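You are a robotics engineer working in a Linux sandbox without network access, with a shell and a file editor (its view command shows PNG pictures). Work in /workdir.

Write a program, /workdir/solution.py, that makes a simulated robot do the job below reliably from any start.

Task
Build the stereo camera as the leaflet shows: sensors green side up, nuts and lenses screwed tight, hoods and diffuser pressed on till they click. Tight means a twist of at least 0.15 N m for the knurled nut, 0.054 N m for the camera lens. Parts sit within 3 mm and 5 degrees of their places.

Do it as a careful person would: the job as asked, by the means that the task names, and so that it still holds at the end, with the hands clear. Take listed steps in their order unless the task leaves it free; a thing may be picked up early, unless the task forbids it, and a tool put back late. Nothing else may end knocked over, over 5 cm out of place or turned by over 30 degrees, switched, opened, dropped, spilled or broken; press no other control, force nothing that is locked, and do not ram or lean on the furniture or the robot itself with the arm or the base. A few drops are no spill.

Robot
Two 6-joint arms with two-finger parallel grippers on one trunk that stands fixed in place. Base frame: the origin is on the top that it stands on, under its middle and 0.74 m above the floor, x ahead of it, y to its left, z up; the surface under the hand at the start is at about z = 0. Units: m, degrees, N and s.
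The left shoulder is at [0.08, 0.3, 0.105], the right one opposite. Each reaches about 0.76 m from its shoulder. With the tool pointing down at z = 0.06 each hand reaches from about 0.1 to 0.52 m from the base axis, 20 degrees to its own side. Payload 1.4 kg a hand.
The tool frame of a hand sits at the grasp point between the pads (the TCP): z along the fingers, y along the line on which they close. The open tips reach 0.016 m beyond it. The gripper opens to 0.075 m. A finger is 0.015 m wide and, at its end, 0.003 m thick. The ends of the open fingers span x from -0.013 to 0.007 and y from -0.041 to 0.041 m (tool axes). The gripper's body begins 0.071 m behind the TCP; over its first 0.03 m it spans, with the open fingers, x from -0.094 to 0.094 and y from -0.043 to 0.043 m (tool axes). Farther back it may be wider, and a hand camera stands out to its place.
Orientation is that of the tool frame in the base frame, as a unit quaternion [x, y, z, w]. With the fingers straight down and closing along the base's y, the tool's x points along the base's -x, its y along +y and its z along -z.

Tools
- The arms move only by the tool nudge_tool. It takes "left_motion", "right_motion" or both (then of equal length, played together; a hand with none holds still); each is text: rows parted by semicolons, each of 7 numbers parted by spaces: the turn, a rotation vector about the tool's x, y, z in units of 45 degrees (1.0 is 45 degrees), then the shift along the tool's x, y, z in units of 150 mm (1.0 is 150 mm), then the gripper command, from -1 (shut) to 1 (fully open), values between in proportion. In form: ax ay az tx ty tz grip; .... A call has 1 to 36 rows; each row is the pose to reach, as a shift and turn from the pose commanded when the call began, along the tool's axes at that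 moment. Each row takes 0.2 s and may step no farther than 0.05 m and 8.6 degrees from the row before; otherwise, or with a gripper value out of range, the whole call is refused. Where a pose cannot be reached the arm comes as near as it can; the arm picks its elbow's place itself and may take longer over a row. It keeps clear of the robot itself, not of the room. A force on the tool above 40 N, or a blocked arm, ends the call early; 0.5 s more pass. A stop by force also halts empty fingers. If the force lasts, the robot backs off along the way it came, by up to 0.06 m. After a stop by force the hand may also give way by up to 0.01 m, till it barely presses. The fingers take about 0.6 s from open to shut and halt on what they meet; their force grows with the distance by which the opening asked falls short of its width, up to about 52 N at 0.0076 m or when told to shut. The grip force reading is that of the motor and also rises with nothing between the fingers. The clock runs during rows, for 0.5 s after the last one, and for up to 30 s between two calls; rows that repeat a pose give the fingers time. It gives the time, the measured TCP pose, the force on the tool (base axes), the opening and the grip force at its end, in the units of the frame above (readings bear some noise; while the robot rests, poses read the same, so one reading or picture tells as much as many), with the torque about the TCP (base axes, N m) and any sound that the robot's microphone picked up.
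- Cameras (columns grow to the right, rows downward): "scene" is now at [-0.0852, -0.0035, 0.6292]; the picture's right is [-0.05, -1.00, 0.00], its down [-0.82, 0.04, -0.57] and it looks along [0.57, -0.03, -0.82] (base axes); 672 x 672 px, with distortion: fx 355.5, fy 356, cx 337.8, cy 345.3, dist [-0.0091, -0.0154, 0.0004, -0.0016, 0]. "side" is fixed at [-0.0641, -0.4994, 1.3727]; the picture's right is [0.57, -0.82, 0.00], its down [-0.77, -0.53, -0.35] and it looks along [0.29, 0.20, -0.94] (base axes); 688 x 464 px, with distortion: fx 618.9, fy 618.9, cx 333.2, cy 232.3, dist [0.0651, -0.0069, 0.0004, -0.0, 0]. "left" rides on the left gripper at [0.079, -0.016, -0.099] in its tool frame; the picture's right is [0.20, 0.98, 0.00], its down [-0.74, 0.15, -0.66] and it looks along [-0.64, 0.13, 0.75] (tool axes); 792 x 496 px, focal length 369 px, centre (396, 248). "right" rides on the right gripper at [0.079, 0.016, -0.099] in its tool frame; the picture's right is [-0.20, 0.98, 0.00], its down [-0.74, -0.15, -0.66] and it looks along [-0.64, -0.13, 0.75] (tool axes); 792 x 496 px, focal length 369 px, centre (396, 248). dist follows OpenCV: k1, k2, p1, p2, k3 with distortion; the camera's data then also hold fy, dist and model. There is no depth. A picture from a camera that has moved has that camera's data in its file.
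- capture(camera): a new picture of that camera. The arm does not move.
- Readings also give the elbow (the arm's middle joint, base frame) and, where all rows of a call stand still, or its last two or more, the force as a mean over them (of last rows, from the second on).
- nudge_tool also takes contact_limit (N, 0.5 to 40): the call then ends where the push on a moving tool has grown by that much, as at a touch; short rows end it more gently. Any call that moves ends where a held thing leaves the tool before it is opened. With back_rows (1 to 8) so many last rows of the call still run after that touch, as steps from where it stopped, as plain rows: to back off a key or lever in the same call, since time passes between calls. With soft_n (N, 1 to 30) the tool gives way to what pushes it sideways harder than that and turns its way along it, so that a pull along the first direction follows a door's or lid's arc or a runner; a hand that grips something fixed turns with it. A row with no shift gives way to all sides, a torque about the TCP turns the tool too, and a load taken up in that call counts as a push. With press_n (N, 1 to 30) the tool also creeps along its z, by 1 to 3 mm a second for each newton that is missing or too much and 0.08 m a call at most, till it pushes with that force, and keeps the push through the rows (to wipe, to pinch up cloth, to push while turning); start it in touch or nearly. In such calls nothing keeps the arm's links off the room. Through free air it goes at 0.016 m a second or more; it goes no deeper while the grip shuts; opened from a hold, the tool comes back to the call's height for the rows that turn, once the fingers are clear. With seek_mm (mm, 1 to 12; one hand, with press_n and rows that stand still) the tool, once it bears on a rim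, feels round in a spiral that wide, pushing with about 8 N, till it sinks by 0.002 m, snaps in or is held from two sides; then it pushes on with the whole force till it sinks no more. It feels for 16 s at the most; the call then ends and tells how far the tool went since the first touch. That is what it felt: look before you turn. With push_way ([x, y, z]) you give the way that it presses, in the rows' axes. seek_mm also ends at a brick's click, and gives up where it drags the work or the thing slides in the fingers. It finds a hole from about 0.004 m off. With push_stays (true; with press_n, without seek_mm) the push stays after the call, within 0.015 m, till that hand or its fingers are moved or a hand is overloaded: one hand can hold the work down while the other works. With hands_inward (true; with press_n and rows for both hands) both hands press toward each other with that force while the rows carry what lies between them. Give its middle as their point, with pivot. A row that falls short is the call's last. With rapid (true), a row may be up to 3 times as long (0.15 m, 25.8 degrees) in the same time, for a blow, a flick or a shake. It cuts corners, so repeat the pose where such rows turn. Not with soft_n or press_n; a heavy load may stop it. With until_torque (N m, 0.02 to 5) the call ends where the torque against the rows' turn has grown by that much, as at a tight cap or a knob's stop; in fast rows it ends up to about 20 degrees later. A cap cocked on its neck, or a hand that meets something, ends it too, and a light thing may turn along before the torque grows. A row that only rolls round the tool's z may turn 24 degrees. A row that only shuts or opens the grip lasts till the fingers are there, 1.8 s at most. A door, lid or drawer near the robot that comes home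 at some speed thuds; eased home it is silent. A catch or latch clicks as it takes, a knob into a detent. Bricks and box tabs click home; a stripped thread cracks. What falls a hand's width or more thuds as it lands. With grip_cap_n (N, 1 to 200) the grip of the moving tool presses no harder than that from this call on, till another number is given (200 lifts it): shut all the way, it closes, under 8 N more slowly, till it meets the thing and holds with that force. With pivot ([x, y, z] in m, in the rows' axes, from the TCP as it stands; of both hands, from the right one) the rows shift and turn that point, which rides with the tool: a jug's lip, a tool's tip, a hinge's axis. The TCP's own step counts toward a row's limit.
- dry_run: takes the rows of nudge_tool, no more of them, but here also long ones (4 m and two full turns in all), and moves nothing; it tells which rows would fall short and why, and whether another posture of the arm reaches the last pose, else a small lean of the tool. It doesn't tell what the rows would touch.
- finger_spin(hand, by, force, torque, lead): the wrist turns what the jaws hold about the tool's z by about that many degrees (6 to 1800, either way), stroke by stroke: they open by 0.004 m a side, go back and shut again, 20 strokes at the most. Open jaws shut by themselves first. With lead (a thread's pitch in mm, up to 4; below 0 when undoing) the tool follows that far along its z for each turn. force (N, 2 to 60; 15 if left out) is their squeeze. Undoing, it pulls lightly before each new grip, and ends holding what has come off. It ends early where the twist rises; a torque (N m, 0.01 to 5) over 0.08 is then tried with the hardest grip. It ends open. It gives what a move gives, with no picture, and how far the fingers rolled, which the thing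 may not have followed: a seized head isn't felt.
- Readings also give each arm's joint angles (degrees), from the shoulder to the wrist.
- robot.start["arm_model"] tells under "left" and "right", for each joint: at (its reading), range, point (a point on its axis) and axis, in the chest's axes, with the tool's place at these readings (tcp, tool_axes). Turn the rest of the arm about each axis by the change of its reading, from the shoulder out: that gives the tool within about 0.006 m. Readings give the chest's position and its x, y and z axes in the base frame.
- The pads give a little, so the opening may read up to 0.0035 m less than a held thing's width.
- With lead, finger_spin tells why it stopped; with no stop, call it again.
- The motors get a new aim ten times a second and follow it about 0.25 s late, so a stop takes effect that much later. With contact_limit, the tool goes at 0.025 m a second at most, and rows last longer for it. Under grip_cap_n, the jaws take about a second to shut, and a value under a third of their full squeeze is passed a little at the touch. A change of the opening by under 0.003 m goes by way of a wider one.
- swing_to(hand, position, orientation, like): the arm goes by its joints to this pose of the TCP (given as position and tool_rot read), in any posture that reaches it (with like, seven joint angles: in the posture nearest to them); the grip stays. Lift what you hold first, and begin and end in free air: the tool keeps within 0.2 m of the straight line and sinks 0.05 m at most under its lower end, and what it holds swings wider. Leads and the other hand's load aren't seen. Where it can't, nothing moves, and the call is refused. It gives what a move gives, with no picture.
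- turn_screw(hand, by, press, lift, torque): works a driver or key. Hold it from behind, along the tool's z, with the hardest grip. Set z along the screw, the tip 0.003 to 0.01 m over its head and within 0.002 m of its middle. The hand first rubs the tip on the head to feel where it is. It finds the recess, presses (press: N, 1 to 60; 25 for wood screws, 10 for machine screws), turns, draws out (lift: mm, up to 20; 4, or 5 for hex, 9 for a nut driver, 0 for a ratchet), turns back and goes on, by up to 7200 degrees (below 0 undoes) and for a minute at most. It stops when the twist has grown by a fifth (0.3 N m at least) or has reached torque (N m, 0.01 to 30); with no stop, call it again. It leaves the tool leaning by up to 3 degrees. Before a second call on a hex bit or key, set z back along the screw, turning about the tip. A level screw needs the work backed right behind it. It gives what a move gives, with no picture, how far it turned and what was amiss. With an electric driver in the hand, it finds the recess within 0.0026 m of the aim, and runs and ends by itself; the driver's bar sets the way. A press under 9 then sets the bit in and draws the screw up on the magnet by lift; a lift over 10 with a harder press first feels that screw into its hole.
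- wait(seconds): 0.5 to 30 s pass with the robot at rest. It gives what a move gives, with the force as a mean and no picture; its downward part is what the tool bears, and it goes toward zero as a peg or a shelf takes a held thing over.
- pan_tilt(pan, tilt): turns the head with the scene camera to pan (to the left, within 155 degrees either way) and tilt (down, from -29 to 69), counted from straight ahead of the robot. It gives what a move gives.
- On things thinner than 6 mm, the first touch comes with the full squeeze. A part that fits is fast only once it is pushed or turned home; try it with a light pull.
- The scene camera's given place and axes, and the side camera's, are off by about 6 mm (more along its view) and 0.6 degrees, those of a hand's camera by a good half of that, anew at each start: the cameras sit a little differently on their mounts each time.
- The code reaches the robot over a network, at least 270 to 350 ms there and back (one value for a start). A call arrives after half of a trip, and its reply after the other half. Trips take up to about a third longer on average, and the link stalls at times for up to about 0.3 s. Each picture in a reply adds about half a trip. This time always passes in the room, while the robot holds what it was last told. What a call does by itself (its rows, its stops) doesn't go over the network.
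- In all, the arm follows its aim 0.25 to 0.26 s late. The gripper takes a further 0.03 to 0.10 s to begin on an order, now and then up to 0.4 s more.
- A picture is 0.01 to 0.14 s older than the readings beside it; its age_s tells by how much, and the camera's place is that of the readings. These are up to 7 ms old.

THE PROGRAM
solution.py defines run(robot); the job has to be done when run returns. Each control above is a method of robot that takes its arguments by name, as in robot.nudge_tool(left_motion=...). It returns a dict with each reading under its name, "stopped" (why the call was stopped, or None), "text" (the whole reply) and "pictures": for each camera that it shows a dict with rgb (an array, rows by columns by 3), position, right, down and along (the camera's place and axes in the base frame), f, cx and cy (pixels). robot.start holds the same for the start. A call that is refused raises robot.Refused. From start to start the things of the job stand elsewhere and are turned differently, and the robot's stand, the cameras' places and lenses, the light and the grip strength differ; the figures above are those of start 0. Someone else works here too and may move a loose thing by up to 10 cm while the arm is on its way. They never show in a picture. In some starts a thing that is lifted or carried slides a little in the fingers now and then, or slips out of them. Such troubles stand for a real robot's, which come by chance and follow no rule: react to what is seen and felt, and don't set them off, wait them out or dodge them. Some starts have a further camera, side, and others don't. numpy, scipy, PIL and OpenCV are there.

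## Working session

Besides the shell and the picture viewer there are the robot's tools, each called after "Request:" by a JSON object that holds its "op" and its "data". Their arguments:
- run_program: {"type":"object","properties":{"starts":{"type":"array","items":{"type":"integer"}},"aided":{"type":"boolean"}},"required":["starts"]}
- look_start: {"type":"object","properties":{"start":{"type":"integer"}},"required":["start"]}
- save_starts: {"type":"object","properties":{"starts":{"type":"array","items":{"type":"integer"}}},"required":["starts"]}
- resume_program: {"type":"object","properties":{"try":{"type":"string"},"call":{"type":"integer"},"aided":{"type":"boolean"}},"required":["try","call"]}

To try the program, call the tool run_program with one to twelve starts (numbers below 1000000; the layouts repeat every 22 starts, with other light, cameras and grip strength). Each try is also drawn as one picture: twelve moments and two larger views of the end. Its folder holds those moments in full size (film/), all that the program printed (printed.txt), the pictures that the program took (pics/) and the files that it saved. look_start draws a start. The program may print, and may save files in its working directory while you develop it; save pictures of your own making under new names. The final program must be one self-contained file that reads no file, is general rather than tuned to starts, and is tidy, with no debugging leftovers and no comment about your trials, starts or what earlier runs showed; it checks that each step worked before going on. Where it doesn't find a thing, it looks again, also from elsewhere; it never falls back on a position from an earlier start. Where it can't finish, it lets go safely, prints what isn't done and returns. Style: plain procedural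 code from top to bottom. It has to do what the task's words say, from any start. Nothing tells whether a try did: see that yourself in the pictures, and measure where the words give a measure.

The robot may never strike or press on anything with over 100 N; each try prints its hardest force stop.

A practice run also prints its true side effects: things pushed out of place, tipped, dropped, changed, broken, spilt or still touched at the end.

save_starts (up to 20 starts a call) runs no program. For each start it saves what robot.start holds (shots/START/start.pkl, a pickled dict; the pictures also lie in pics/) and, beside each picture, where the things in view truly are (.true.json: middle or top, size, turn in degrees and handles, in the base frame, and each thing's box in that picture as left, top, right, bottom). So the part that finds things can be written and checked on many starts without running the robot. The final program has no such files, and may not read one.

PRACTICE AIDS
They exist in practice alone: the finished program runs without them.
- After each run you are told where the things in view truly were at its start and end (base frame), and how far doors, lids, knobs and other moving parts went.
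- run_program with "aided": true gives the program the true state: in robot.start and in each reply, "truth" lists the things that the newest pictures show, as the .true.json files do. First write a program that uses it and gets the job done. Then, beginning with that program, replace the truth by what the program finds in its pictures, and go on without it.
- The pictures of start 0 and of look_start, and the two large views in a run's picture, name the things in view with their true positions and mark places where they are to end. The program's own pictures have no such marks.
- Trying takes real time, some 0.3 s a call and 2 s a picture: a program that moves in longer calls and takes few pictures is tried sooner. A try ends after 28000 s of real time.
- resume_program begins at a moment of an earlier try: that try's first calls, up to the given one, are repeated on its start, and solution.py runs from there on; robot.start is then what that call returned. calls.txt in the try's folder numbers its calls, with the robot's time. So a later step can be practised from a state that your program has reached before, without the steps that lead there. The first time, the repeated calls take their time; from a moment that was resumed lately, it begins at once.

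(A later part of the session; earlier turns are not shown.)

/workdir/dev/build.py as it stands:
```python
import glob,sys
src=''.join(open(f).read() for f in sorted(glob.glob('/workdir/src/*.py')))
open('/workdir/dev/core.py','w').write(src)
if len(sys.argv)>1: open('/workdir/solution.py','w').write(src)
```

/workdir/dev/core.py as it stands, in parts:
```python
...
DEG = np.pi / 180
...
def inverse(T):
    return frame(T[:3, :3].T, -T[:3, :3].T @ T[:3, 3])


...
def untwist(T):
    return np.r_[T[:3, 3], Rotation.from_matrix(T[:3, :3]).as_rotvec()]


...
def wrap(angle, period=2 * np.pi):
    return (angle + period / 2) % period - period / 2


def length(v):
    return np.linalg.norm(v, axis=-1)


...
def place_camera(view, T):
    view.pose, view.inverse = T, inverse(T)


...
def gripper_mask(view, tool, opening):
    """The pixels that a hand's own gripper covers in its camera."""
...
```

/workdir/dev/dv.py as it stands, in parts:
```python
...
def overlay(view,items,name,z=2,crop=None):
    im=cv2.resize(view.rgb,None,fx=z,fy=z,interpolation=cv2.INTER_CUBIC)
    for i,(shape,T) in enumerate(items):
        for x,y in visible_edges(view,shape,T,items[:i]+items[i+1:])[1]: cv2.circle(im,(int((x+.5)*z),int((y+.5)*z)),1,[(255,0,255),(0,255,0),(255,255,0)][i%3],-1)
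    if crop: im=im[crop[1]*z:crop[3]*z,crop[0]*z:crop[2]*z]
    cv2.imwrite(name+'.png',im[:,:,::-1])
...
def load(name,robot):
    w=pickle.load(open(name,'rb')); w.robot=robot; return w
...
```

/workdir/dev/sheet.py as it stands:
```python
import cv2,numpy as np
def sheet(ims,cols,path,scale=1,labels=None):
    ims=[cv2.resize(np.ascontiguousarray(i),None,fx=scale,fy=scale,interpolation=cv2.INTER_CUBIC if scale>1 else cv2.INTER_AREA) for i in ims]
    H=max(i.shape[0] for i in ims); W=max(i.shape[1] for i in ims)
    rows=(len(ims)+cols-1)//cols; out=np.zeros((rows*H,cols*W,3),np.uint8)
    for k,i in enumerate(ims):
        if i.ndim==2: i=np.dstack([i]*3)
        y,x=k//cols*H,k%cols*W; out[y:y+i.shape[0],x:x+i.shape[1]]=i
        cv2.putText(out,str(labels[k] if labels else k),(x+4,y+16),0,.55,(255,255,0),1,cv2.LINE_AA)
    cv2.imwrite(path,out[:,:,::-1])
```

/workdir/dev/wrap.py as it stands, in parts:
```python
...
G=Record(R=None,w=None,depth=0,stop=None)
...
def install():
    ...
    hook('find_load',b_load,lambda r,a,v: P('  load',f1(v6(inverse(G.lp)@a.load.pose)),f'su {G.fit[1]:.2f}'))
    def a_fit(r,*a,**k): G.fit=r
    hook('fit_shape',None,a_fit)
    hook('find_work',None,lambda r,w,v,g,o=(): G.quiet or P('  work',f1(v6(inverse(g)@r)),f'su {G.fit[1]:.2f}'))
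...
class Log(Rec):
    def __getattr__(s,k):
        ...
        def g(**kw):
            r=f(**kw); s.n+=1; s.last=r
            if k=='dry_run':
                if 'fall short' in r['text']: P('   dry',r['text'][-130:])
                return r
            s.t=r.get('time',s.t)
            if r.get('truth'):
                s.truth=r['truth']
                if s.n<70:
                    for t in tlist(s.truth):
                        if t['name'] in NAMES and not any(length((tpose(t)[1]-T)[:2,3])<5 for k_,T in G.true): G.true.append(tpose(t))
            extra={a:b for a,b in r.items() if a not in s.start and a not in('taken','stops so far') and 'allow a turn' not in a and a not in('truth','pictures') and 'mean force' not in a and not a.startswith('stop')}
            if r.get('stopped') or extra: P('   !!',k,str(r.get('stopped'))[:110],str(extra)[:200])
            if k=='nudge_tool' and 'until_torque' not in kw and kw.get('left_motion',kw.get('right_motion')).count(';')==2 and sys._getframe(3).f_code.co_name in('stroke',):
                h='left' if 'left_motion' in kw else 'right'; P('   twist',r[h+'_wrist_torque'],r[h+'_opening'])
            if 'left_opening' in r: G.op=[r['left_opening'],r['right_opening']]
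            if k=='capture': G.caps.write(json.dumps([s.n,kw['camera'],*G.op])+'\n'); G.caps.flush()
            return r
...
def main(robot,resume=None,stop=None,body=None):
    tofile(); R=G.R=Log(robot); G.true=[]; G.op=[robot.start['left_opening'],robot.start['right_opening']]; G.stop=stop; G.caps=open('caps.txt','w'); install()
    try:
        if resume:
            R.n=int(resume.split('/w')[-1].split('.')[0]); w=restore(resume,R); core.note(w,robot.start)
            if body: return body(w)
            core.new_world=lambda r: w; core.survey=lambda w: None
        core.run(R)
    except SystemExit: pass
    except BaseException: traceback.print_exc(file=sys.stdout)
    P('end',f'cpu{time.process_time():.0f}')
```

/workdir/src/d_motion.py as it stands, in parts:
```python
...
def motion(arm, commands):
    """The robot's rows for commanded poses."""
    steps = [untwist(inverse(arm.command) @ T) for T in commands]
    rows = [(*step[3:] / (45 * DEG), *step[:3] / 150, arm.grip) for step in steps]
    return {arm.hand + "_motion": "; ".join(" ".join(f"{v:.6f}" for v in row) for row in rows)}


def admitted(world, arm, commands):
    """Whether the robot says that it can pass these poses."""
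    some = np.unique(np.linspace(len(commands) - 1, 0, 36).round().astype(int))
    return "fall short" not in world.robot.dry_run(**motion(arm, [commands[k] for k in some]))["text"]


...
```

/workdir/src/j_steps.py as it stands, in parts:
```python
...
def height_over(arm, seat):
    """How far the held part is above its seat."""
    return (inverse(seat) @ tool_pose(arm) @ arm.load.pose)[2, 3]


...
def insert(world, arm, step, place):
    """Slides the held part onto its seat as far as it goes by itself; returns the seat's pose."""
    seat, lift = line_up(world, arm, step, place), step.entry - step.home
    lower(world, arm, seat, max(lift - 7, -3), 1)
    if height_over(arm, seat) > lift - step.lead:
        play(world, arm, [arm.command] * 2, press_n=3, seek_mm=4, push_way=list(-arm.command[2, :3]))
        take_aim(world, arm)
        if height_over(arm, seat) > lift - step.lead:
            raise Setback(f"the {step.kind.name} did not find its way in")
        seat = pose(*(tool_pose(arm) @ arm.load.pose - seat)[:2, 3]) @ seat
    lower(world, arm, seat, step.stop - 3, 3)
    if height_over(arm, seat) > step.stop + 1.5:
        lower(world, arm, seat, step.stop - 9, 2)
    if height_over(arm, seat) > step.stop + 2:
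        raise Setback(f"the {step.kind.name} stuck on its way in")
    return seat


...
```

View /workdir/view/c.png

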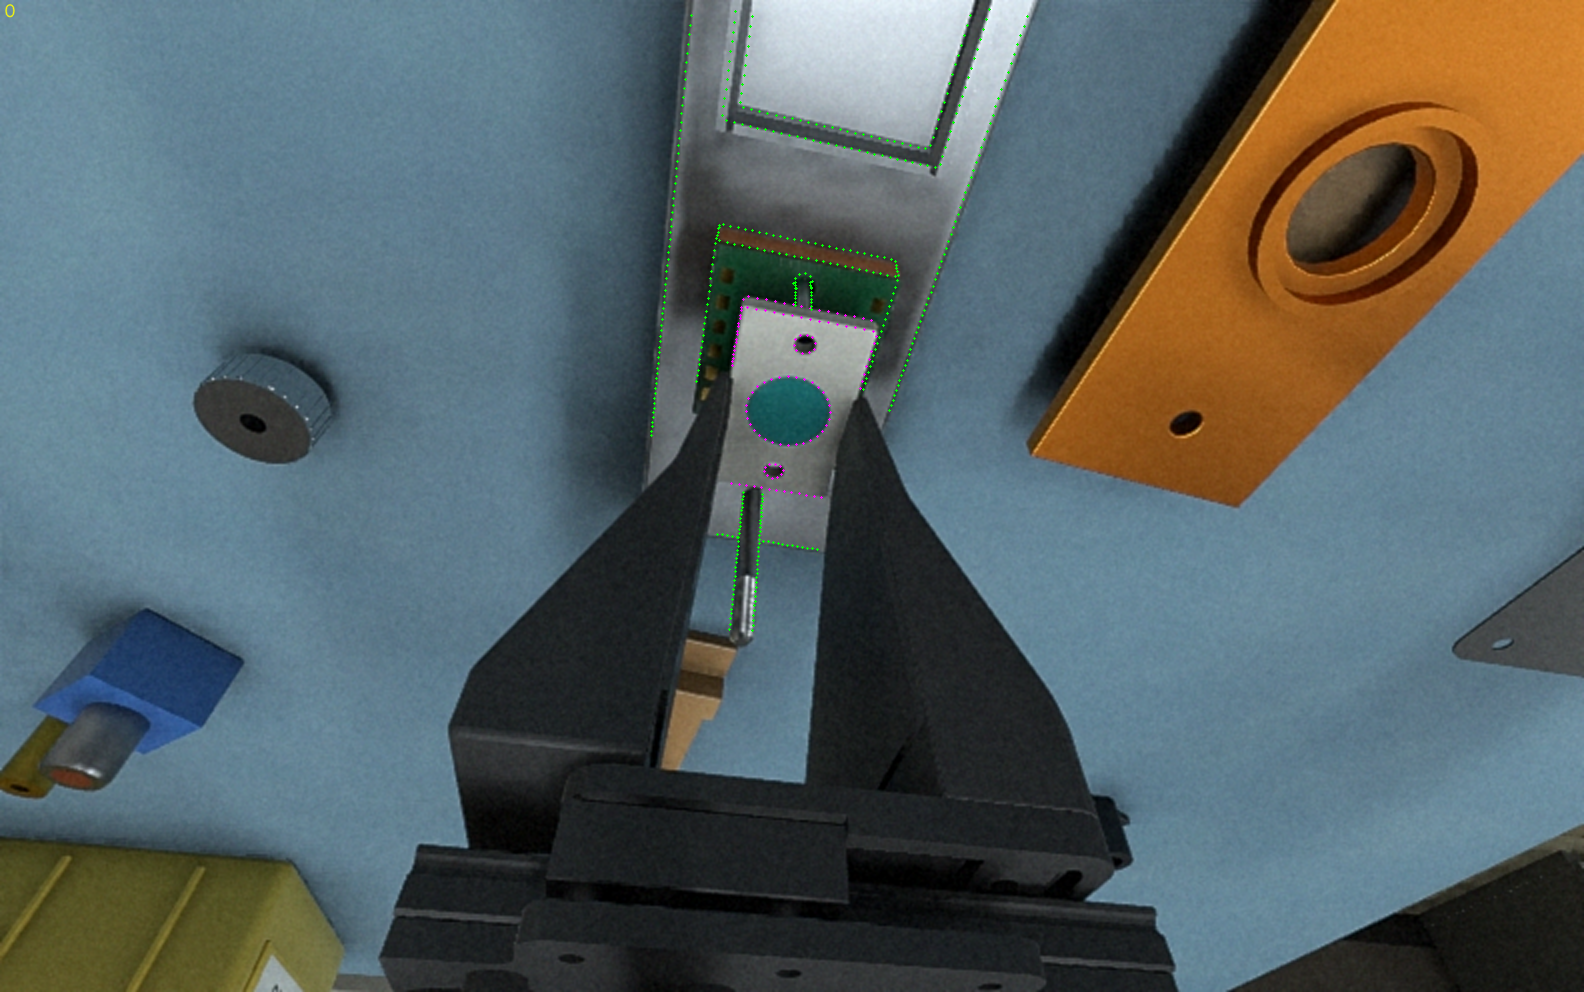

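```bash
cd /workdir; python - <<'E'
def sub(f,a,b,n=1):
    s=open(f).read(); assert a in s,(f,a); open(f,'w').write(s.replace(a,b) if n==0 else s.replace(a,b,n))
f='src/d_motion.py'
sub(f,'''    steps = [untwist(inverse(arm.command) @ T) for T in commands]
    rows = [(*step[3:] / (45 * DEG), *step[:3] / 150, arm.grip) for step in steps]
    return {arm.hand + "_motion": "; ".join(" ".join(f"{v:.6f}" for v in row) for row in rows)}
''','''    rows, last = [], np.zeros(3)
    for T in commands:
        shift, rotation = np.split(untwist(inverse(arm.command) @ T), 2)
        last = rotation if length(rotation - last) < np.pi else rotation * (1 - 2 * np.pi / length(rotation))
        rows.append(" ".join(f"{v:.6f}" for v in (*last / (45 * DEG), *shift / 150, arm.grip)))
    return {arm.hand + "_motion": "; ".join(rows)}
''')
sub(f,'''    """Whether the robot says that it can pass these poses."""''','''    """Whether the robot says that it keeps clear of itself at these poses."""''')
sub(f,'return "fall short" not in','return "would meet" not in')
f='src/j_steps.py'
sub(f,'''    if height_over(arm, seat) > step.stop + 2:
        raise''','''    if height_over(arm, seat) > step.stop + 4.5:
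        raise''')
f='dev/wrap.py'
sub(f,'''    def a_fit(r,*a,**k): G.fit=r
''','''    def a_fit(r,v,shape,T,sigma,others=(),**k):
        G.fit=r; caller=sys._getframe(2).f_code.co_name
        if v.shot.owner.hand and r[1]>.4:
            pickle.dump(dict(n=G.lastcap,caller=caller,shape=shape,T0=T,T=r[0],su=r[1],others=list(others),pose=v.pose,tool=v.tool,opening=v.opening),G.fits); G.fits.flush()
''')
sub(f,"G.caps=open('caps.txt','w');","G.caps=open('caps.txt','w'); G.fits=open('fits.pkl','wb');")
sub(f,"if k=='capture': G.caps","if k=='capture': G.lastcap=s.n; G.caps")
E
python dev/build.py; python - <<'E'
import json,glob
seen={}
for f in glob.glob('/workdir/shots/*/pics/*.true.json'):
    for t in json.load(open(f))['things']: seen.setdefault(t['name'],t)
for k,t in seen.items(): print(k,{a:b for a,b in t.items() if a in('size','centre','top')})
E
```

```text
camera back plate {'centre': [0.334, 0.262, 0.027], 'size': [0.252, 0.056, 0.054]}
sensor board {'centre': [0.22, 0.494, 0.004], 'size': [0.04, 0.036, 0.008]}
light filter {'centre': [0.36, 0.535, 0.016], 'size': [0.04, 0.024, 0.004]}
lens holder {'centre': [0.156, 0.528, 0.012], 'size': [0.04, 0.021, 0.024]}
brass spacer {'centre': [0.38, 0.607, 0.015], 'size': [0.016, 0.016, 0.029]}
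blue projector {'centre': [0.514, 0.489, 0.023], 'size': [0.034, 0.034, 0.046]}
orange front plate {'centre': [0.236, 0.212, 0.019], 'size': [0.252, 0.056, 0.009]}
knurled nut {'centre': [0.448, 0.366, 0.008], 'size': [0.024, 0.024, 0.015]}
camera lens {'centre': [0.449, 0.134, 0.017], 'size': [0.028, 0.028, 0.033]}
lens hood {'centre': [0.243, 0.023, 0.018], 'size': [0.043, 0.043, 0.036]}
```

Request:
{"op": "run_program", "data": {"starts": [13,3], "aided": true}}

```text
start 13: the program ran to its end; ended at 824 s after 508 calls; force stops 0; side effects: none; picture: runs/023_start13/film.png
truly, at the start (base frame, m): camera back plate middle [0.376, 0.136, 0.027], turned -93.0 degrees; sensor board middle [0.543, 0.423, 0.004], turned 53.0 degrees; light filter middle [0.329, 0.385, 0.016], turned -68.0 degrees; lens holder middle [0.244, 0.306, 0.012], turned -14.0 degrees; brass spacer middle [0.469, 0.31, 0.015], turned 29.0 degrees; light filter middle [0.356, 0.316, 0.016], turned -68.0 degrees; lens holder middle [0.31, 0.518, 0.012], turned -32.0 degrees; brass spacer middle [0.49, -0.074, 0.015], turned 149.0 degrees; blue projector middle [0.495, 0.258, 0.023], turned 61.0 degrees; orange front plate middle [0.276, 0.133, 0.019], turned -87.0 degrees; knurled nut middle [0.207, 0.133, 0.008], turned 87.0 degrees; camera lens middle [0.474, -0.028, 0.017], turned -144.0 degrees; lens hood middle [0.31, -0.272, 0.018], turned -125.0 degrees; knurled nut middle [0.44, -0.083, 0.008], turned 127.0 degrees; camera lens middle [0.247, -0.153, 0.017], turned -40.0 degrees; lens hood middle [0.457, -0.182, 0.018], turned 127.0 degrees
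truly, at the end (base frame, m): camera back plate middle [0.377, 0.136, 0.027], turned -93.0 degrees; sensor board middle [0.38, 0.195, 0.012], turned -94.0 degrees; light filter middle [0.38, 0.195, 0.018], turned -94.0 degrees; lens holder middle [0.373, 0.076, 0.032], turned 86.0 degrees; brass spacer middle [0.371, 0.028, 0.023], turned 175.0 degrees; sensor board middle [0.373, 0.076, 0.012], turned 87.0 degrees; light filter middle [0.373, 0.076, 0.018], turned -94.0 degrees; lens holder middle [0.38, 0.195, 0.032], turned -93.0 degrees; brass spacer middle [0.382, 0.243, 0.023], turned -115.0 degrees; blue projector middle [0.377, 0.136, 0.031], turned -3.0 degrees; orange front plate middle [0.377, 0.135, 0.042], turned -93.0 degrees; knurled nut middle [0.366, -0.005, 0.008], turned 83.0 degrees; camera lens middle [0.474, -0.028, 0.017], turned -144.0 degrees; lens hood middle [0.31, -0.272, 0.018], turned -125.0 degrees; knurled nut middle [0.44, -0.083, 0.008], turned 127.0 degrees; camera lens middle [0.247, -0.153, 0.017], turned -40.0 degrees

start 3: the program ran to its end; ended at 1712 s after 929 calls; force stops 0; side effects: none; picture: runs/023_start3/film.png
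truly, at the start (base frame, m): camera back plate middle [0.334, 0.262, 0.027], turned -90.0 degrees; sensor board middle [0.22, 0.494, 0.004], turned 36.0 degrees; light filter middle [0.36, 0.535, 0.016], turned -98.0 degrees; lens holder middle [0.156, 0.528, 0.012], turned -32.0 degrees; brass spacer middle [0.38, 0.607, 0.015], turned -54.0 degrees; sensor board middle [0.436, 0.476, 0.004], turned -170.0 degrees; light filter middle [0.35, 0.461, 0.016], turned -98.0 degrees; lens holder middle [0.412, 0.226, 0.012], turned 135.0 degrees; brass spacer middle [0.562, 0.542, 0.015], turned 144.0 degrees; blue projector middle [0.514, 0.489, 0.023], turned 43.0 degrees; orange front plate middle [0.236, 0.212, 0.019], turned -95.0 degrees; knurled nut middle [0.448, 0.366, 0.008], turned -120.0 degrees; camera lens middle [0.449, 0.134, 0.017], turned -165.0 degrees; lens hood middle [0.243, 0.023, 0.018], turned 173.0 degrees; knurled nut middle [0.326, 0.083, 0.008], turned 156.0 degrees; camera lens middle [0.46, -0.123, 0.017], turned -152.0 degrees
truly, at the end (base frame, m): camera back plate middle [0.333, 0.263, 0.027], turned -91.0 degrees; sensor board middle [0.332, 0.203, 0.012], turned -90.0 degrees; light filter middle [0.332, 0.203, 0.018], turned 90.0 degrees; lens holder middle [0.332, 0.204, 0.032], turned -91.0 degrees; brass spacer middle [0.335, 0.371, 0.022], turned 21.0 degrees; sensor board middle [0.334, 0.323, 0.012], turned -91.0 degrees; light filter middle [0.334, 0.323, 0.018], turned -91.0 degrees; lens holder middle [0.334, 0.323, 0.032], turned -91.0 degrees; brass spacer middle [0.332, 0.156, 0.022], turned 98.0 degrees; blue projector middle [0.333, 0.263, 0.031], turned -1.0 degrees; orange front plate middle [0.333, 0.264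, 0.041], turned -91.0 degrees; knurled nut middle [0.334, 0.371, 0.049], turned -73.0 degrees; camera lens middle [0.334, 0.323, 0.054], turned 160.0 degrees; lens hood middle [0.334, 0.324, 0.06], turned -158.0 degrees; knurled nut middle [0.332, 0.155, 0.049], turned 86.0 degrees; camera lens middle [0.332, 0.204, 0.054], turned -47.0 degrees
```

```bash
cd /workdir; grep -v "observe\|  work\|  load\|plan \|round" runs/023_start3/out.txt | sed -n '26,400p' | cut -c1-150 | awk '!/twist/' | head -230
```

```text
[163 298s]   lower 5.0 (0.4 0.8 13.8 0.5 0.3 -0.0) F(0.7 -2.4 7.4)
[164 305s]    !! nudge_tool stopped in row 2 (left hand): it sank and bears again, or is held from two sides; the commanded pose is now th {'the left 
[166 307s]   lower -3.0 (0.8 -0.1 1.9 -0.0 -0.2 -0.0) F(0.9 -0.4 4.0)
[167 309s]   lower -9.0 (-0.8 0.4 1.4 -0.0 -0.2 0.2) F(-1.4 -1.4 7.6)
[170 312s]   seen z 1.04 su 1.00 M 0.00
[170 312s] ===== lens holder -60 cpu54
[185 333s]  picked open 19.6 su 0.94 (0.4 -0.6 0.0 0.0 0.0 -0.1)
[193 347s]   lined (-0.4 0.0 10.3 0.1 0.0 0.0) F(0.4 -0.4 1.1) cmd (0.1 -0.3 0.1)
[194 350s]   lower 1.0 (-0.4 0.4 3.7 0.3 0.1 0.0) F(-0.3 0.2 1.2)
[195 351s]   lower -3.0 (-0.3 0.5 -0.1 0.2 0.1 0.0) F(0.4 0.1 1.1)
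[198 354s]   seen z 0.52 su 0.88 M -0.01
[198 354s] ===== lens holder 60 cpu56
[211 372s]  picked open 19.8 su 0.93 (-0.1 -0.5 0.8 0.1 -0.1 -0.0)
[220 386s]   lined (0.3 0.0 10.9 0.1 0.1 0.0) F(0.8 0.7 0.5) cmd (0.1 0.4 -0.4)
[221 389s]   lower 1.0 (-0.2 0.4 3.5 0.4 0.1 -0.1) F(0.5 -0.2 1.3)
[222 390s]   lower -3.0 (0.1 0.5 -0.2 0.4 0.1 -0.2) F(-0.1 0.4 1.4)
[225 393s]   seen z -0.09 su 0.97 M 0.00
[225 393s] ===== projector 0 cpu57
[240 417s]  picked open 33.2 su 0.70 (-0.4 0.2 -1.1 0.2 -0.2 0.3)
[249 430s]   lined (0.0 0.3 6.1 0.2 0.0 -0.0) F(-0.1 -0.3 -1.0) cmd (0.0 -0.2 0.4)
[250 433s]   lower -3.0 (-0.1 0.7 0.1 0.2 0.0 0.1) F(-0.6 0.5 1.9)
[251 434s]   lower -3.0 (0.0 0.7 0.1 0.2 0.0 0.1) F(0.5 0.4 2.3)
[254 437s]   seen z 0.55 su 0.82 M 0.01
[254 437s] ===== spacer -108 cpu59
[266 456s]  picked open 14.0 su 1.00 (-0.1 -0.1 -0.9 -0.6 0.1 -0.0)
[275 468s]   lined (-0.0 0.5 47.6 0.2 0.0 -0.1) F(-0.5 0.4 -1.1) cmd (0.2 -0.3 1.0)
[276 471s]   lower 39.0 (0.7 0.1 39.9 0.2 -0.2 -0.1) F(1.1 1.3 -0.1)
[277 475s]   lower -3.0 (1.3 0.7 0.0 0.2 -0.5 -0.1) F(1.8 0.9 3.0)
[280 479s]   seen z 0.70 su 0.97 M -0.04
[280 479s] ===== spacer 108 cpu61
[292 497s]  picked open 14.6 su 0.98 (-1.6 0.2 -2.5 0.2 0.6 0.1)
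[302 512s]   lined (-1.1 1.0 48.4 0.2 0.1 0.1) F(0.5 -0.5 0.1) cmd (1.3 -0.5 0.3)
[303 515s]   lower 39.0 (-0.0 0.5 39.5 0.1 -0.0 0.0) F(0.2 -0.2 0.7)
[304 519s]   lower -3.0 (0.4 0.5 0.7 0.0 -0.3 0.1) F(-0.4 0.3 3.7)
[307 522s]   seen z 0.37 su 0.95 M 0.00
[307 522s] ===== front plate 0 cpu63
[319 541s]  picked open 55.6 su 0.88 (0.0 0.0 -0.3 -0.2 -0.1 -0.0)
[328 553s]   lined (0.0 -2.7 19.8 -0.6 -0.2 0.0) F(0.7 -0.1 -1.9) cmd (2.5 0.1 4.6)
[329 557s]   lower 10.0 (-0.1 -0.1 12.5 0.2 -0.1 0.2) F(-0.6 -0.1 -0.3)
[330 559s]   lower -3.0 (-0.4 0.1 9.4 0.3 -0.1 0.2) F(-0.1 -2.0 11.0)
[331 561s]   lower -9.0 (-0.3 0.2 8.9 0.7 -0.2 0.2) F(-0.6 -1.5 13.8)
[331 561s] SETBACK the front plate stuck on its way in ['run', 'main', 'run', 'build_in', 'insert']
the front plate stuck on its way in
[335 574s]    !! nudge_tool None {'the left upper arm leant on something, up to 5 N': ''}
[341 582s] ===== front plate 0 cpu65
[351 599s]   lined (0.7 -0.8 18.0 -0.2 -0.1 -0.2) F(-0.1 0.1 -1.6) cmd (0.7 0.8 1.6)
[352 602s]   lower 10.0 (-0.2 -0.3 10.2 -0.1 -0.2 -0.2) F(0.7 -0.5 -1.1)
[353 604s]   lower -3.0 (-0.4 0.1 0.3 -0.1 -0.2 -0.2) F(1.0 -0.2 4.3)
[356 607s]   seen z 2.14 su 0.87 M -0.01
[356 607s] ===== nut -108 cpu66
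[371 628s]  picked open 22.2 su 0.98 (-1.3 0.1 1.7 -0.0 0.4 -0.0)
[381 642s]   lined (-0.0 0.7 15.9 -0.2 0.1 0.1) F(0.2 -0.1 -2.5) cmd (0.6 -0.8 1.5)
[382 646s]   lower 5.0 (1.1 -0.9 6.1 -0.3 -0.1 0.0) F(-1.2 -0.1 -1.1)
[383 647s]   lower 2.6 (0.5 0.2 5.5 -0.1 -0.0 -0.0) F(0.4 -1.2 2.5)
[386 649s]   seen z 5.32 su 0.97 M 0.00
[386 649s]  strokes left pitch 0 span 220
[390 656s]   seen z 4.70 su 0.88 M 0.04
[392 658s]   seen z 4.82 su 0.89 M -0.01
[395 669s]    stroke 220 False M [0.05 0.17 0.05] open 22.4
[398 674s]   seen z 4.44 su 0.92 M 0.01
[403 687s]    stroke 220 False M [-0.08  0.04  0.03] open 22.4
[406 692s]   seen z 3.76 su 0.92 M -0.02
[409 702s]    stroke 220 False M [ 0.08 -0.17  0.05] open 22.8
[412 707s]   seen z 3.44 su 0.92 M -0.01
[416 719s]    stroke 220 False M [-0.05  0.13  0.08] open 22.6
[419 723s]   seen z 2.93 su 0.94 M -0.03
[422 734s]    stroke 220 False M [-0.03  0.05  0.01] open 22.4
[425 738s]   seen z 2.26 su 0.92 M -0.02
[429 750s]    stroke 220 False M [-0.05  0.08  0.06] open 22.8
[432 755s]   seen z 1.84 su 0.92 M 0.00
[435 766s]    stroke 220 False M [-0.1  -0.12  0.03] open 22.8
[438 770s]   seen z 1.53 su 0.90 M -0.02
[441 781s]    stroke 220 False M [0.06 0.09 0.01] open 22.4
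[444 786s]   seen z 0.83 su 0.87 M -0.03
[448 798s]    stroke 220 False M [-0.1   0.09  0.04] open 22.6
[451 803s]   seen z 0.50 su 0.89 M -0.04
[455 816s]    !! nudge_tool stopped in row 29 (left hand): the torque grew by the amount asked; the commanded pose is now the measured one {}
[462 827s]    stroke 223 False M [ 0.02 -0.18  0.17] open 22.8
[465 832s]   seen z 0.04 su 0.91 M 0.03
[469 838s]    !! nudge_tool stopped in row 2 (left hand): the torque grew by the amount asked; the commanded pose is now the measured one {}
[475 846s]    stroke 16 True M [-0.11  0.12  0.29] open 22.4
[477 848s]   seen z -0.39 su 0.86 M 0.02
[478 850s] ===== nut 108 cpu71
[493 872s]  picked open 22.4 su 0.91 (-3.5 0.1 0.7 0.2 -0.0 -0.9)
[503 885s]   lined (2.6 1.1 14.1 0.1 -0.1 0.9) F(-2.5 0.4 -0.7) cmd (-2.9 0.3 0.6)
[504 888s]   lower 5.0 (3.8 2.2 12.2 0.2 -0.2 0.9) F(0.4 0.7 4.0)
[505 905s]    !! nudge_tool None {'the left tool went since the first touch': [-0.0002, -0.002, -0.0001]}
[506 906s] SETBACK the nut did not find its way in ['run', 'main', 'run', 'build_in', 'insert']
the nut did not find its way in
[515 919s] ===== nut 108 cpu72
[525 933s]   lined (-0.2 0.0 15.2 -0.1 -0.0 -0.1) F(0.4 -0.1 -0.6) cmd (0.3 -0.1 1.2)
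[526 937s]   lower 5.0 (1.7 -1.2 12.7 -0.2 -0.7 -0.2) F(-0.8 0.4 3.8)
[527 952s]    !! nudge_tool stopped in row 2 (left hand): it sank and bears again, or is held from two sides; the commanded pose is now th {'the left 
[529 954s]   lower 2.6 (0.2 -0.4 5.2 -0.5 -0.3 -0.0) F(-1.0 1.7 1.3)
[532 957s]   seen z 5.78 su 0.84 M 0.00
[532 957s]  strokes left pitch 0 span 180
[536 963s]   seen z 4.06 su 0.93 M 0.01
[538 965s]   seen z 4.23 su 0.88 M 0.00
[541 975s]    stroke 180 False M [-0.02  0.19  0.02] open 22.8
[544 979s]   seen z 4.08 su 0.88 M -0.04
[547 988s]    stroke 180 False M [-0.01  0.1   0.07] open 22.8
[550 993s]   seen z 3.44 su 0.87 M -0.03
[553 1002s]    stroke 180 False M [0.   0.03 0.05] open 22.6
[556 1006s]   seen z 3.12 su 0.83 M -0.04
[559 1016s]    stroke 180 False M [ 0.08 -0.15  0.01] open 22.6
[562 1020s]   seen z 2.76 su 0.93 M -0.02
[565 1029s]    stroke 180 False M [-0.08  0.23  0.05] open 22.4
[568 1034s]   seen z 2.34 su 0.92 M 0.00
[571 1043s]    stroke 180 False M [ 0.05 -0.19  0.05] open 22.4
[574 1048s]   seen z 1.83 su 0.90 M -0.01
[577 1057s]    stroke 180 False M [ 0.06 -0.16  0.02] open 22.4
[580 1061s]   seen z 1.64 su 0.84 M -0.02
[583 1071s]    stroke 180 False M [-0.07 -0.12  0.08] open 22.4
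[586 1075s]   seen z 1.10 su 0.86 M -0.01
[589 1085s]    stroke 180 False M [ 0.06 -0.01  0.03] open 22.4
[592 1090s]   seen z 0.81 su 0.87 M -0.02
[595 1100s]    stroke 180 False M [-0.09 -0.15  0.05] open 22.4
[598 1104s]   seen z 0.32 su 0.85 M -0.03
[601 1114s]    stroke 180 False M [-0.01 -0.18  0.07] open 22.4
[604 1118s]   seen z -0.06 su 0.84 M -0.02
[608 1129s]    stroke 180 False M [-0.01 -0.17  0.05] open 22.4
[611 1133s]   seen z -0.48 su 0.85 M -0.02
[617 1144s]    !! nudge_tool stopped in row 6 (left hand): the torque grew by the amount asked; the commanded pose is now the measured one {}
[626 1158s]    stroke 56 True M [0.15 0.15 0.3 ] open 22.4
[628 1159s]   seen z 0.63 su 0.94 M 0.02
[629 1161s] ===== lens -60 cpu77
[641 1177s]  picked open 25.8 su 0.82 (0.8 0.5 -3.8 0.4 0.6 -0.6)
[651 1190s]   lined (-0.6 0.2 9.0 0.1 -0.0 0.5) F(0.0 -0.1 -0.9) cmd (0.7 -0.2 1.3)
[652 1193s]   lower -0.7 (-1.7 -0.8 2.6 -0.0 -0.0 0.5) F(1.9 0.2 5.7)
[653 1194s]   lower 0.2 (-1.7 -0.6 2.7 -0.0 -0.0 0.6) F(0.8 0.4 2.8)
[656 1197s]   seen z 8.11 su 0.51 M 0.00
[656 1197s]  strokes left pitch 0 span 210
[660 1204s]   seen z -0.67 su 0.41 M -0.01
[662 1207s]   seen z -3.01 su 0.51 M 0.01
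[668 1222s]    stroke 210 False M [ 0.   -0.03  0.06] open 26.4
[671 1227s]   seen z -0.01 su 0.65 M -0.03
[677 1243s]    stroke 210 False M [-0.03 -0.02  0.01] open 26.4
[680 1247s]   seen z 0.69 su 0.77 M 0.00
[686 1263s]    stroke 210 False M [-0.01 -0.01  0.02] open 26.4
[689 1268s]   seen z 0.52 su 0.77 M 0.00
[693 1280s]    stroke 210 False M [0.02 0.01 0.03] open 26.2
[696 1285s]   seen z 0.18 su 0.79 M 0.01
[702 1302s]    stroke 210 False M [0.02 0.01 0.02] open 26.4
[705 1307s]   seen z -0.08 su 0.77 M -0.03
[710 1320s]    stroke 210 False M [0.01 0.01 0.05] open 26.2
[713 1325s]   seen z -0.83 su 0.74 M -0.02
[719 1342s]    !! nudge_tool stopped in row 27 (left hand): the torque grew by the amount asked; the commanded pose is now the measured one {}
[725 1351s]    stroke 198 True M [-0.02 -0.01  0.32] open 26.4
[727 1352s]   seen z 0.65 su 0.74 M 0.05
[728 1354s] ===== lens 60 cpu82
[746 1384s]  picked open 25.8 su 0.77 (-0.8 -0.7 -2.4 -0.5 0.3 -0.1)
[746 1384s]  set down
[768 1423s]  picked open 26.0 su 0.78 (0.0 0.4 -0.2 -0.1 0.8 0.1)
[775 1433s]   lined (0.0 -0.2 10.5 -0.0 0.3 -0.2) F(0.5 0.0 -0.5) cmd (-0.1 0.3 -1.7)
[776 1436s]   lower -0.7 (1.5 -0.2 0.7 0.1 -0.1 -0.2) F(1.0 -0.9 0.8)
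[777 1437s]   lower 0.2 (1.1 -0.3 0.7 0.1 -0.0 -0.2) F(-0.1 0.9 0.1)
[780 1439s]   seen z 2.75 su 0.71 M 0.00
[780 1439s]  strokes left pitch 0 span 190
[784 1446s]   seen z 1.02 su 0.75 M 0.01
[786 1449s]   seen z 1.48 su 0.74 M 0.00
[789 1461s]    stroke 190 False M [-0.01  0.03  0.02] open 26.4
[792 1466s]   seen z 2.36 su 0.78 M -0.07
[795 1475s]    stroke 190 False M [0.01 0.02 0.01] open 26.2
[798 1480s]   seen z 2.07 su 0.77 M 0.00
[801 1490s]    stroke 190 False M [0.   0.02 0.04] open 26.4
[804 1494s]   seen z 1.72 su 0.77 M -0.02
[808 1506s]    stroke 190 False M [0.02 0.02 0.  ] open 26.4
[811 1510s]   seen z 1.00 su 0.78 M -0.01
[814 1522s]    stroke 190 False M [-0.01 -0.02  0.02] open 26.4
[817 1526s]   seen z 0.43 su 0.80 M -0.02
[820 1537s]    stroke 190 False M [-0.07  0.    0.03] open 26.2
[823 1541s]   seen z -0.01 su 0.81 M -0.03
[826 1553s]    stroke 190 False M [0.01 0.   0.03] open 26.4
[829 1557s]   seen z -0.10 su 0.77 M -0.04
[832 1567s]    !! nudge_tool stopped in row 16 (left hand): the torque grew by the amount asked; the commanded pose is now the measured one {}
[837 1574s]    stroke 124 True M [0.03 0.   0.24] open 26.2
[839 1576s]   seen z -0.16 su 0.73 M 0.02
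[840 1578s] ===== hood -60 cpu90
[853 1596s]  picked open 41.6 su 0.97 (-1.2 0.0 -0.0 0.1 -0.0 -0.0)
[863 1610s]   lined (-0.7 -0.7 30.3 -0.0 0.2 0.1) F(0.4 0.5 0.4) cmd (0.7 0.6 1.3)
[864 1613s]   lower 22.0 (0.4 -0.8 22.0 -0.0 -0.2 0.1) F(-1.3 -0.4 1.0)
[865 1616s]   lower -1.0 (0.4 -0.3 1.0 -0.0 -0.3 0.1) F(0.3 0.4 2.0)
[866 1617s]    !! nudge_tool None {'heard': 'snap'}
[866 1617s]   lower -6.0 (0.6 -0.8 -0.2 -0.0 -0.4 0.0) F(2.8 -0.1 5.2)
[867 1618s]   lower -1.0 (0.1 -0.0 0.0 0.1 -0.3 0.1) F(0.8 0.3 0.8)
[870 1622s]   seen z 0.28 su 0.98 M 0.00
[871 1623s] ===== hood 60 cpu92
[884 1645s]  picked open 41.6 su 0.95 (0.7 0.1 1.8 0.2 -0.2 -0.0)
[893 1657s]   lined (-0.3 0.0 32.2 0.0 0.0 0.1) F(0.3 1.4 -0.3) cmd (0.0 0.0 1.9)
[894 1661s]   lower 22.0 (-0.0 -1.0 23.5 0.1 -0.1 0.2) F(0.0 -0.1 0.6)
[895 1663s]    !! nudge_tool None {'heard': 'snap'}
[895 1663s]   lower -1.0 (-0.2 -0.2 0.0 0.1 0.0 0.2) F(-0.3 1.5 1.5)
[896 1664s]   lower -1.0 (-0.2 -0.3 0.0 0.1 0.0 0.2) F(-0.6 1.1 1.6)
[899 1667s]   seen z 0.06 su 0.93 M 0.00
[900 1669s] ===== diffuser 0 cpu94
[913 1687s]  picked open 23.0 su 1.00 (0.2 -0.0 -0.7 0.1 -0.3 -0.1)
[920 1698s]   lined (-0.4 -0.2 10.3 0.2 0.3 0.2) F(1.5 0.3 0.9) cmd (0.3 0.2 0.3)
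[921 1701s]   lower 1.0 (0.1 -0.7 2.4 0.2 0.1 0.1) F(0.7 0.1 0.6)
[922 1702s]   lower -1.0 (-0.2 -0.6 0.4 0.2 0.1 0.1) F(0.0 0.2 0.4)
[923 1704s]    !! nudge_tool None {'heard': 'snap'}
[923 1704s]   lower -6.0 (-0.1 -0.2 -0.8 0.2 0.1 0.2) F(1.6 0.0 4.3)
[924 1705s]   lower -1.0 (-0.3 -0.2 -0.4 0.2 0.2 0.1) F(-0.4 0.4 -0.4)
[927 1707s]   seen z 1.25 su 0.99 M 0.00
Not done: []
[929 1712s] end cpu96
```

View /workdir/runs/023_start3/film.png

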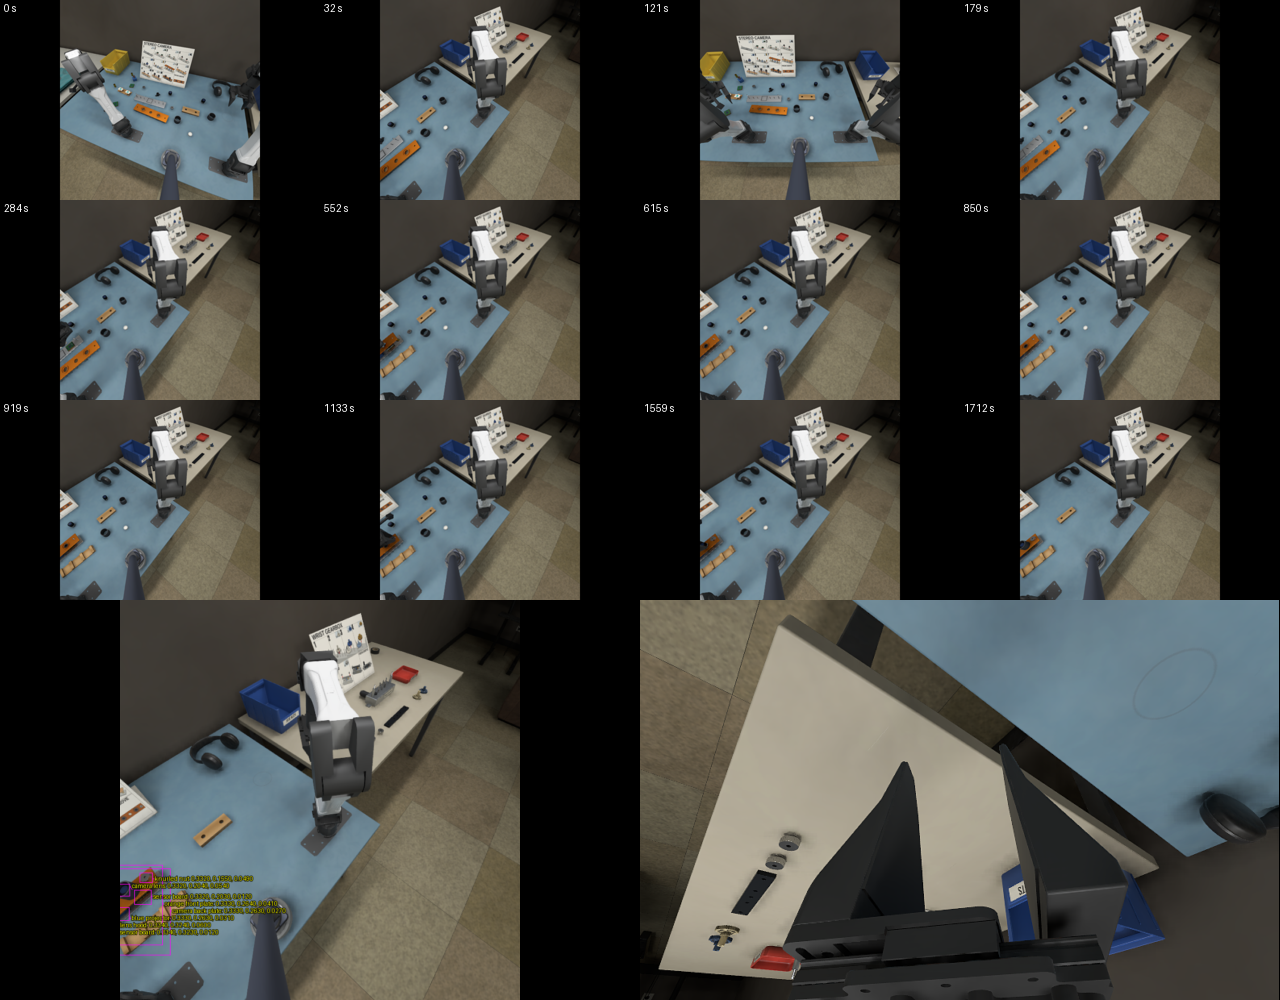

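```bash
cd /workdir; sed -n '/===== front/,$p' runs/023_start13/out.txt | cut -c1-250 | head -70; grep "seen z\|=====\|SETB\|sank" runs/023_start13/out.txt | cut -c1-70 | head -32 | paste - - - 
```

```text
[350 576s] ===== front plate 0 cpu80
[350 576s]  plan left pitch 0 q6 -45 w55.6 cost 0.9 True (278.1 131.8 26.5) trust 0.88
[353 581s]  observe left True 3 of 10
[353 581s]  plan left pitch 0 q6 -45 w55.6 cost 0.3 True (277.9 131.8 26.5) trust 0.88
[362 593s]  picked open 55.7 su 0.91 (-0.5 -0.1 -0.5 -0.2 0.3 -0.2)
[365 596s]   load (-0.0 -0.0 0.0 -0.2 0.0 -0.0) su 0.89
[365 596s]   work (2.0 0.6 1.0 0.8 0.0 0.0) su 0.78
[370 604s]   lined (0.4 -2.8 17.7 -0.8 0.1 -0.1) F(-2.0 0.5 -3.1) cmd (2.4 0.3 5.6)
[371 608s]   lower 10.0 (0.9 -0.3 9.3 -0.3 -0.3 0.1) F(0.4 -0.4 -1.2)
[372 610s]   lower -3.0 (0.0 0.1 -0.3 -0.1 -0.3 0.2) F(-0.9 0.0 1.2)
[375 612s]   seen z 1.98 su 0.92 M 0.02
[375 612s] ===== nut -108 cpu82
[375 612s]  plan left pitch 0 q6 -38 w24 cost 1.0 True (208.1 131.5 21.5) trust 0.89
[378 616s]  observe left True 2 of 9
[378 616s]  plan left pitch 0 q6 -38 w24 cost 0.8 True (208.1 131.4 21.5) trust 0.89
[388 630s]  picked open 22.6 su 0.89 (-0.6 -0.0 0.7 0.1 0.2 -0.0)
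[392 637s]   load (-0.1 -0.1 0.1 -0.3 0.2 -0.0) su 1.00
[392 637s]   work (0.9 -0.6 0.8 0.2 -0.4 0.4) su 0.86
[394 639s]   load (-0.2 -0.0 0.2 -0.1 0.0 0.0) su 0.96
[394 639s]   work (0.4 -0.5 -0.2 0.0 -0.0 0.0) su 0.84
[398 645s]   lined (-0.1 -0.1 14.0 0.0 -0.1 0.0) F(0.3 -0.3 -0.8) cmd (-0.1 0.2 0.5)
[399 648s]   lower 5.0 (-0.3 0.2 13.3 -0.7 0.3 -0.1) F(0.7 -0.9 4.7)
[400 660s]    !! nudge_tool stopped in row 2 (left hand): it sank and bears again, or is held from two sides; the commanded pose is now th {'the left tool went since the first touch': [0.0001, -0.0089, -0.005]}
[402 663s]   lower 2.6 (0.1 -0.1 8.3 -0.2 0.4 0.0) F(2.6 -0.7 2.5)
[403 664s]   lower -3.4 (-0.4 0.2 7.8 -0.2 0.4 0.0) F(1.9 -0.5 7.0)
[406 667s]   seen z 6.11 su 0.22 M -0.01
[406 667s]  strokes left pitch 12 span 210
[410 671s]   seen z 0.36 su 0.14 M 0.01
[412 673s]   seen z 0.41 su 0.15 M -0.01
[414 676s] SETBACK the fingers missed the nut ['run', 'main', 'run', 'build_in', 'screw_in']
the fingers missed the nut
[424 691s] round nut82:4 diff90:3 lens71:3 hood87:4 hood90:5 lens75:3 plat87:5 diff44@585,-46 nut60@363,-8 leaflet (572.0 147.0) 2
[424 691s] ===== nut -108 cpu86
[424 691s]  strokes left pitch 12 span 210
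[428 699s]   seen z 6.85 su 0.14 M -0.03
[430 701s]   seen z 7.23 su 0.15 M 0.00
[432 705s] SETBACK the fingers missed the nut ['run', 'main', 'run', 'build_in', 'screw_in']
the fingers missed the nut
[442 719s] round nut82:4 diff90:3 lens71:3 hood87:4 hood90:5 lens75:3 plat87:4 diff44@585,-46 nut60@363,-8 leaflet (572.0 147.0) 2
[442 719s] ===== nut -108 cpu89
[442 719s]  strokes left pitch 12 span 210
[446 727s]   seen z 6.67 su 0.14 M 0.02
[448 729s]   seen z 6.79 su 0.22 M -0.01
[450 733s] SETBACK the fingers missed the nut ['run', 'main', 'run', 'build_in', 'screw_in']
the fingers missed the nut
[460 747s] round nut82:4 diff90:3 lens71:3 hood87:4 hood90:5 lens75:3 plat87:4 diff44@585,-46 nut61@363,-8 leaflet (572.0 147.0) 2
[460 747s] ===== nut -108 cpu91
[460 747s]  strokes left pitch 12 span 210
[464 755s]   seen z 6.86 su 0.13 M -0.02
[466 757s]   seen z 7.85 su 0.16 M -0.01
[468 761s] SETBACK the fingers missed the nut ['run', 'main', 'run', 'build_in', 'screw_in']
the fingers missed the nut
[478 775s] round nut82:4 diff90:3 lens71:3 hood87:4 hood90:5 lens75:3 plat87:4 diff44@585,-46 nut61@363,-8 leaflet (572.0 147.0) 2
[478 775s] ===== nut -108 cpu94
[478 775s]  strokes left pitch 12 span 210
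[482 783s]   seen z 8.37 su 0.18 M 0.01
[484 785s]   seen z 8.40 su 0.24 M -0.03
[486 788s] SETBACK the fingers missed the nut ['run', 'main', 'run', 'build_in', 'screw_in']
the fingers missed the nut
[496 803s] round nut82:4 diff90:3 lens71:3 hood87:4 hood90:5 lens75:3 plat87:4 diff44@585,-46 nut61@363,-8 leaflet (572.0 147.0) 2
[496 803s] ===== nut -108 cpu96
[496 803s]  strokes left pitch 12 span 210
[500 811s]   seen z 6.24 su 0.14 M 0.00
[502 813s]   seen z 7.89 su 0.15 M 0.00
[505 818s] SETBACK the fingers missed the nut ['run', 'main', 'run', 'build_in', 'screw_in']
the fingers missed the nut
Not done: ['nut', 'nut', 'lens', 'lens', 'hood', 'hood', 'diffuser']
[508 824s] end cpu97
[60 128s] ===== sensor board -60 cpu52	[66 146s] SETBACK the sensor board is not clear from close by ['run', 	[75 158s] ===== sensor board -60 cpu62
[103 208s]   seen z 0.96 su 0.88 M 0.00	[103 208s] ===== sensor board 60 cpu64	[128 248s]   seen z 1.09 su 0.91 M 0.01
[128 248s] ===== light filter -60 cpu66	[156 285s]   seen z 1.22 su 0.98 M 0.00	[156 285s] ===== light filter 60 cpu68
[184 323s]   seen z 0.79 su 1.00 M 0.02	[184 323s] ===== lens holder -60 cpu69	[211 360s]   seen z 0.82 su 0.91 M -0.01
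[211 360s] ===== lens holder 60 cpu70	[240 400s]   seen z 0.10 su 0.96 M -0.02	[240 400s] ===== projector 0 cpu72
[268 437s]   seen z 1.34 su 0.86 M -0.02	[268 437s] ===== spacer -108 cpu73	[293 486s]    !! nudge_tool stopped in row 2 (left hand): it sank and 
[299 493s]   seen z 0.23 su 0.96 M -0.02	[299 493s] ===== spacer 108 cpu76	[350 576s]   seen z -0.22 su 0.99 M 0.01
[350 576s] ===== front plate 0 cpu80	[375 612s]   seen z 1.98 su 0.92 M 0.02	[375 612s] ===== nut -108 cpu82
[400 660s]    !! nudge_tool stopped in row 2 (left hand): it sank and 	[406 667s]   seen z 6.11 su 0.22 M -0.01	[410 671s]   seen z 0.36 su 0.14 M 0.01
[412 673s]   seen z 0.41 su 0.15 M -0.01	[414 676s] SETBACK the fingers missed the nut ['run', 'main', 'run', '	[424 691s] ===== nut -108 cpu86
[428 699s]   seen z 6.85 su 0.14 M -0.03	[430 701s]   seen z 7.23 su 0.15 M 0.00	
```

```bash
cd /workdir/dev; cat >> off.py <<'E'
def fits_of(run):
    out=[]; f=open(f'/workdir/runs/{run}/fits.pkl','rb')
    while True:
        try: out.append(pickle.load(f))
        except Exception: return out
def pic_file(run,n,cache={}):
    if run not in cache:
        d=f'/workdir/runs/{run}'; caps=[json.loads(l) for l in open(d+'/caps.txt')]
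        fs=sorted(glob.glob(d+'/pics/*.png'),key=lambda f:int(os.path.basename(f).split('_')[0]))[-len(caps):]
        cache[run]={c[0]:f for c,f in zip(caps,fs)}
    return cache[run][n]
def fit_view(run,f):
    png=pic_file(run,f['n']); d=json.load(open(png[:-4]+'.json')); rgb=cv2.imread(png)[:,:,::-1].copy()
    v=Record(rgb=rgb,f=d['f'],centre=np.array([d['cx'],d['cy']])-.5,smooth=cv2.GaussianBlur(np.sqrt(rgb.astype(np.float32)+8)*16,(0,0),.7),tool=f['tool'],opening=f['opening'])
    place_camera(v,f['pose']); v.covered=gripper_mask(v,v.tool,v.opening); return v
E
cat > t_f.py <<'E'
from off import *
ims=[]; F={}
for a in sys.argv[2:]:
    if '_' in a: run=a; F=fits_of(run); continue
    fs=[f for f in F if f['n']==int(a)]
    if not fs: ims.append(cv2.resize(cv2.imread(pic_file(run,int(a)))[:,:,::-1],None,fx=2,fy=2)[200:800,400:1200]); continue
    v=fit_view(run,fs[0]); best={}
    for f in fs:
        k=len(f['shape']),f['shape'][0].a
        if f['su']>best.get(k,{'su':0})['su']: best[k]=f
    print(a,[(f['caller'],round(f['su'],2)) for f in best.values()])
    overlay(v,[(f['shape'],f['T']) for f in best.values()],'/tmp/o'); im=cv2.imread('/tmp/o.png')[:,:,::-1]; ims.append(im if sys.argv[1]=='full' else im[200:800,400:1200])
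sheet(ims,2,'../view/c.png',.55 if sys.argv[1]=='full' else 1)
E
python t_f.py crop 023_start13 393 405 023_start3 655 777
```

```text
Traceback (most recent call last):
  File "/workdir/dev/t_f.py", line 6, in <module>
    if not fs: ims.append(cv2.resize(cv2.imread(pic_file(run,int(a)))[:,:,::-1],None,fx=2,fy=2)[200:800,400:1200]); continue
                                                ~~~~~~~~^^^^^^^^^^^^
  File "/workdir/dev/off.py", line 55, in pic_file
    return cache[run][n]
           ~~~~~~~~~~^^^
KeyError: 393
```

```bash
cd /workdir/dev; python t_f.py crop 023_start13 394 406 023_start3 656 780
```

```text
394 [('find_load', np.float64(0.96)), ('find_work', np.float64(0.84))]
406 [('find_work', np.float64(0.83))]
656 [('find_work', np.float64(0.87)), ('<genexpr>', np.float64(0.51))]
780 [('find_work', np.float64(0.78)), ('<genexpr>', np.float64(0.71))]
```

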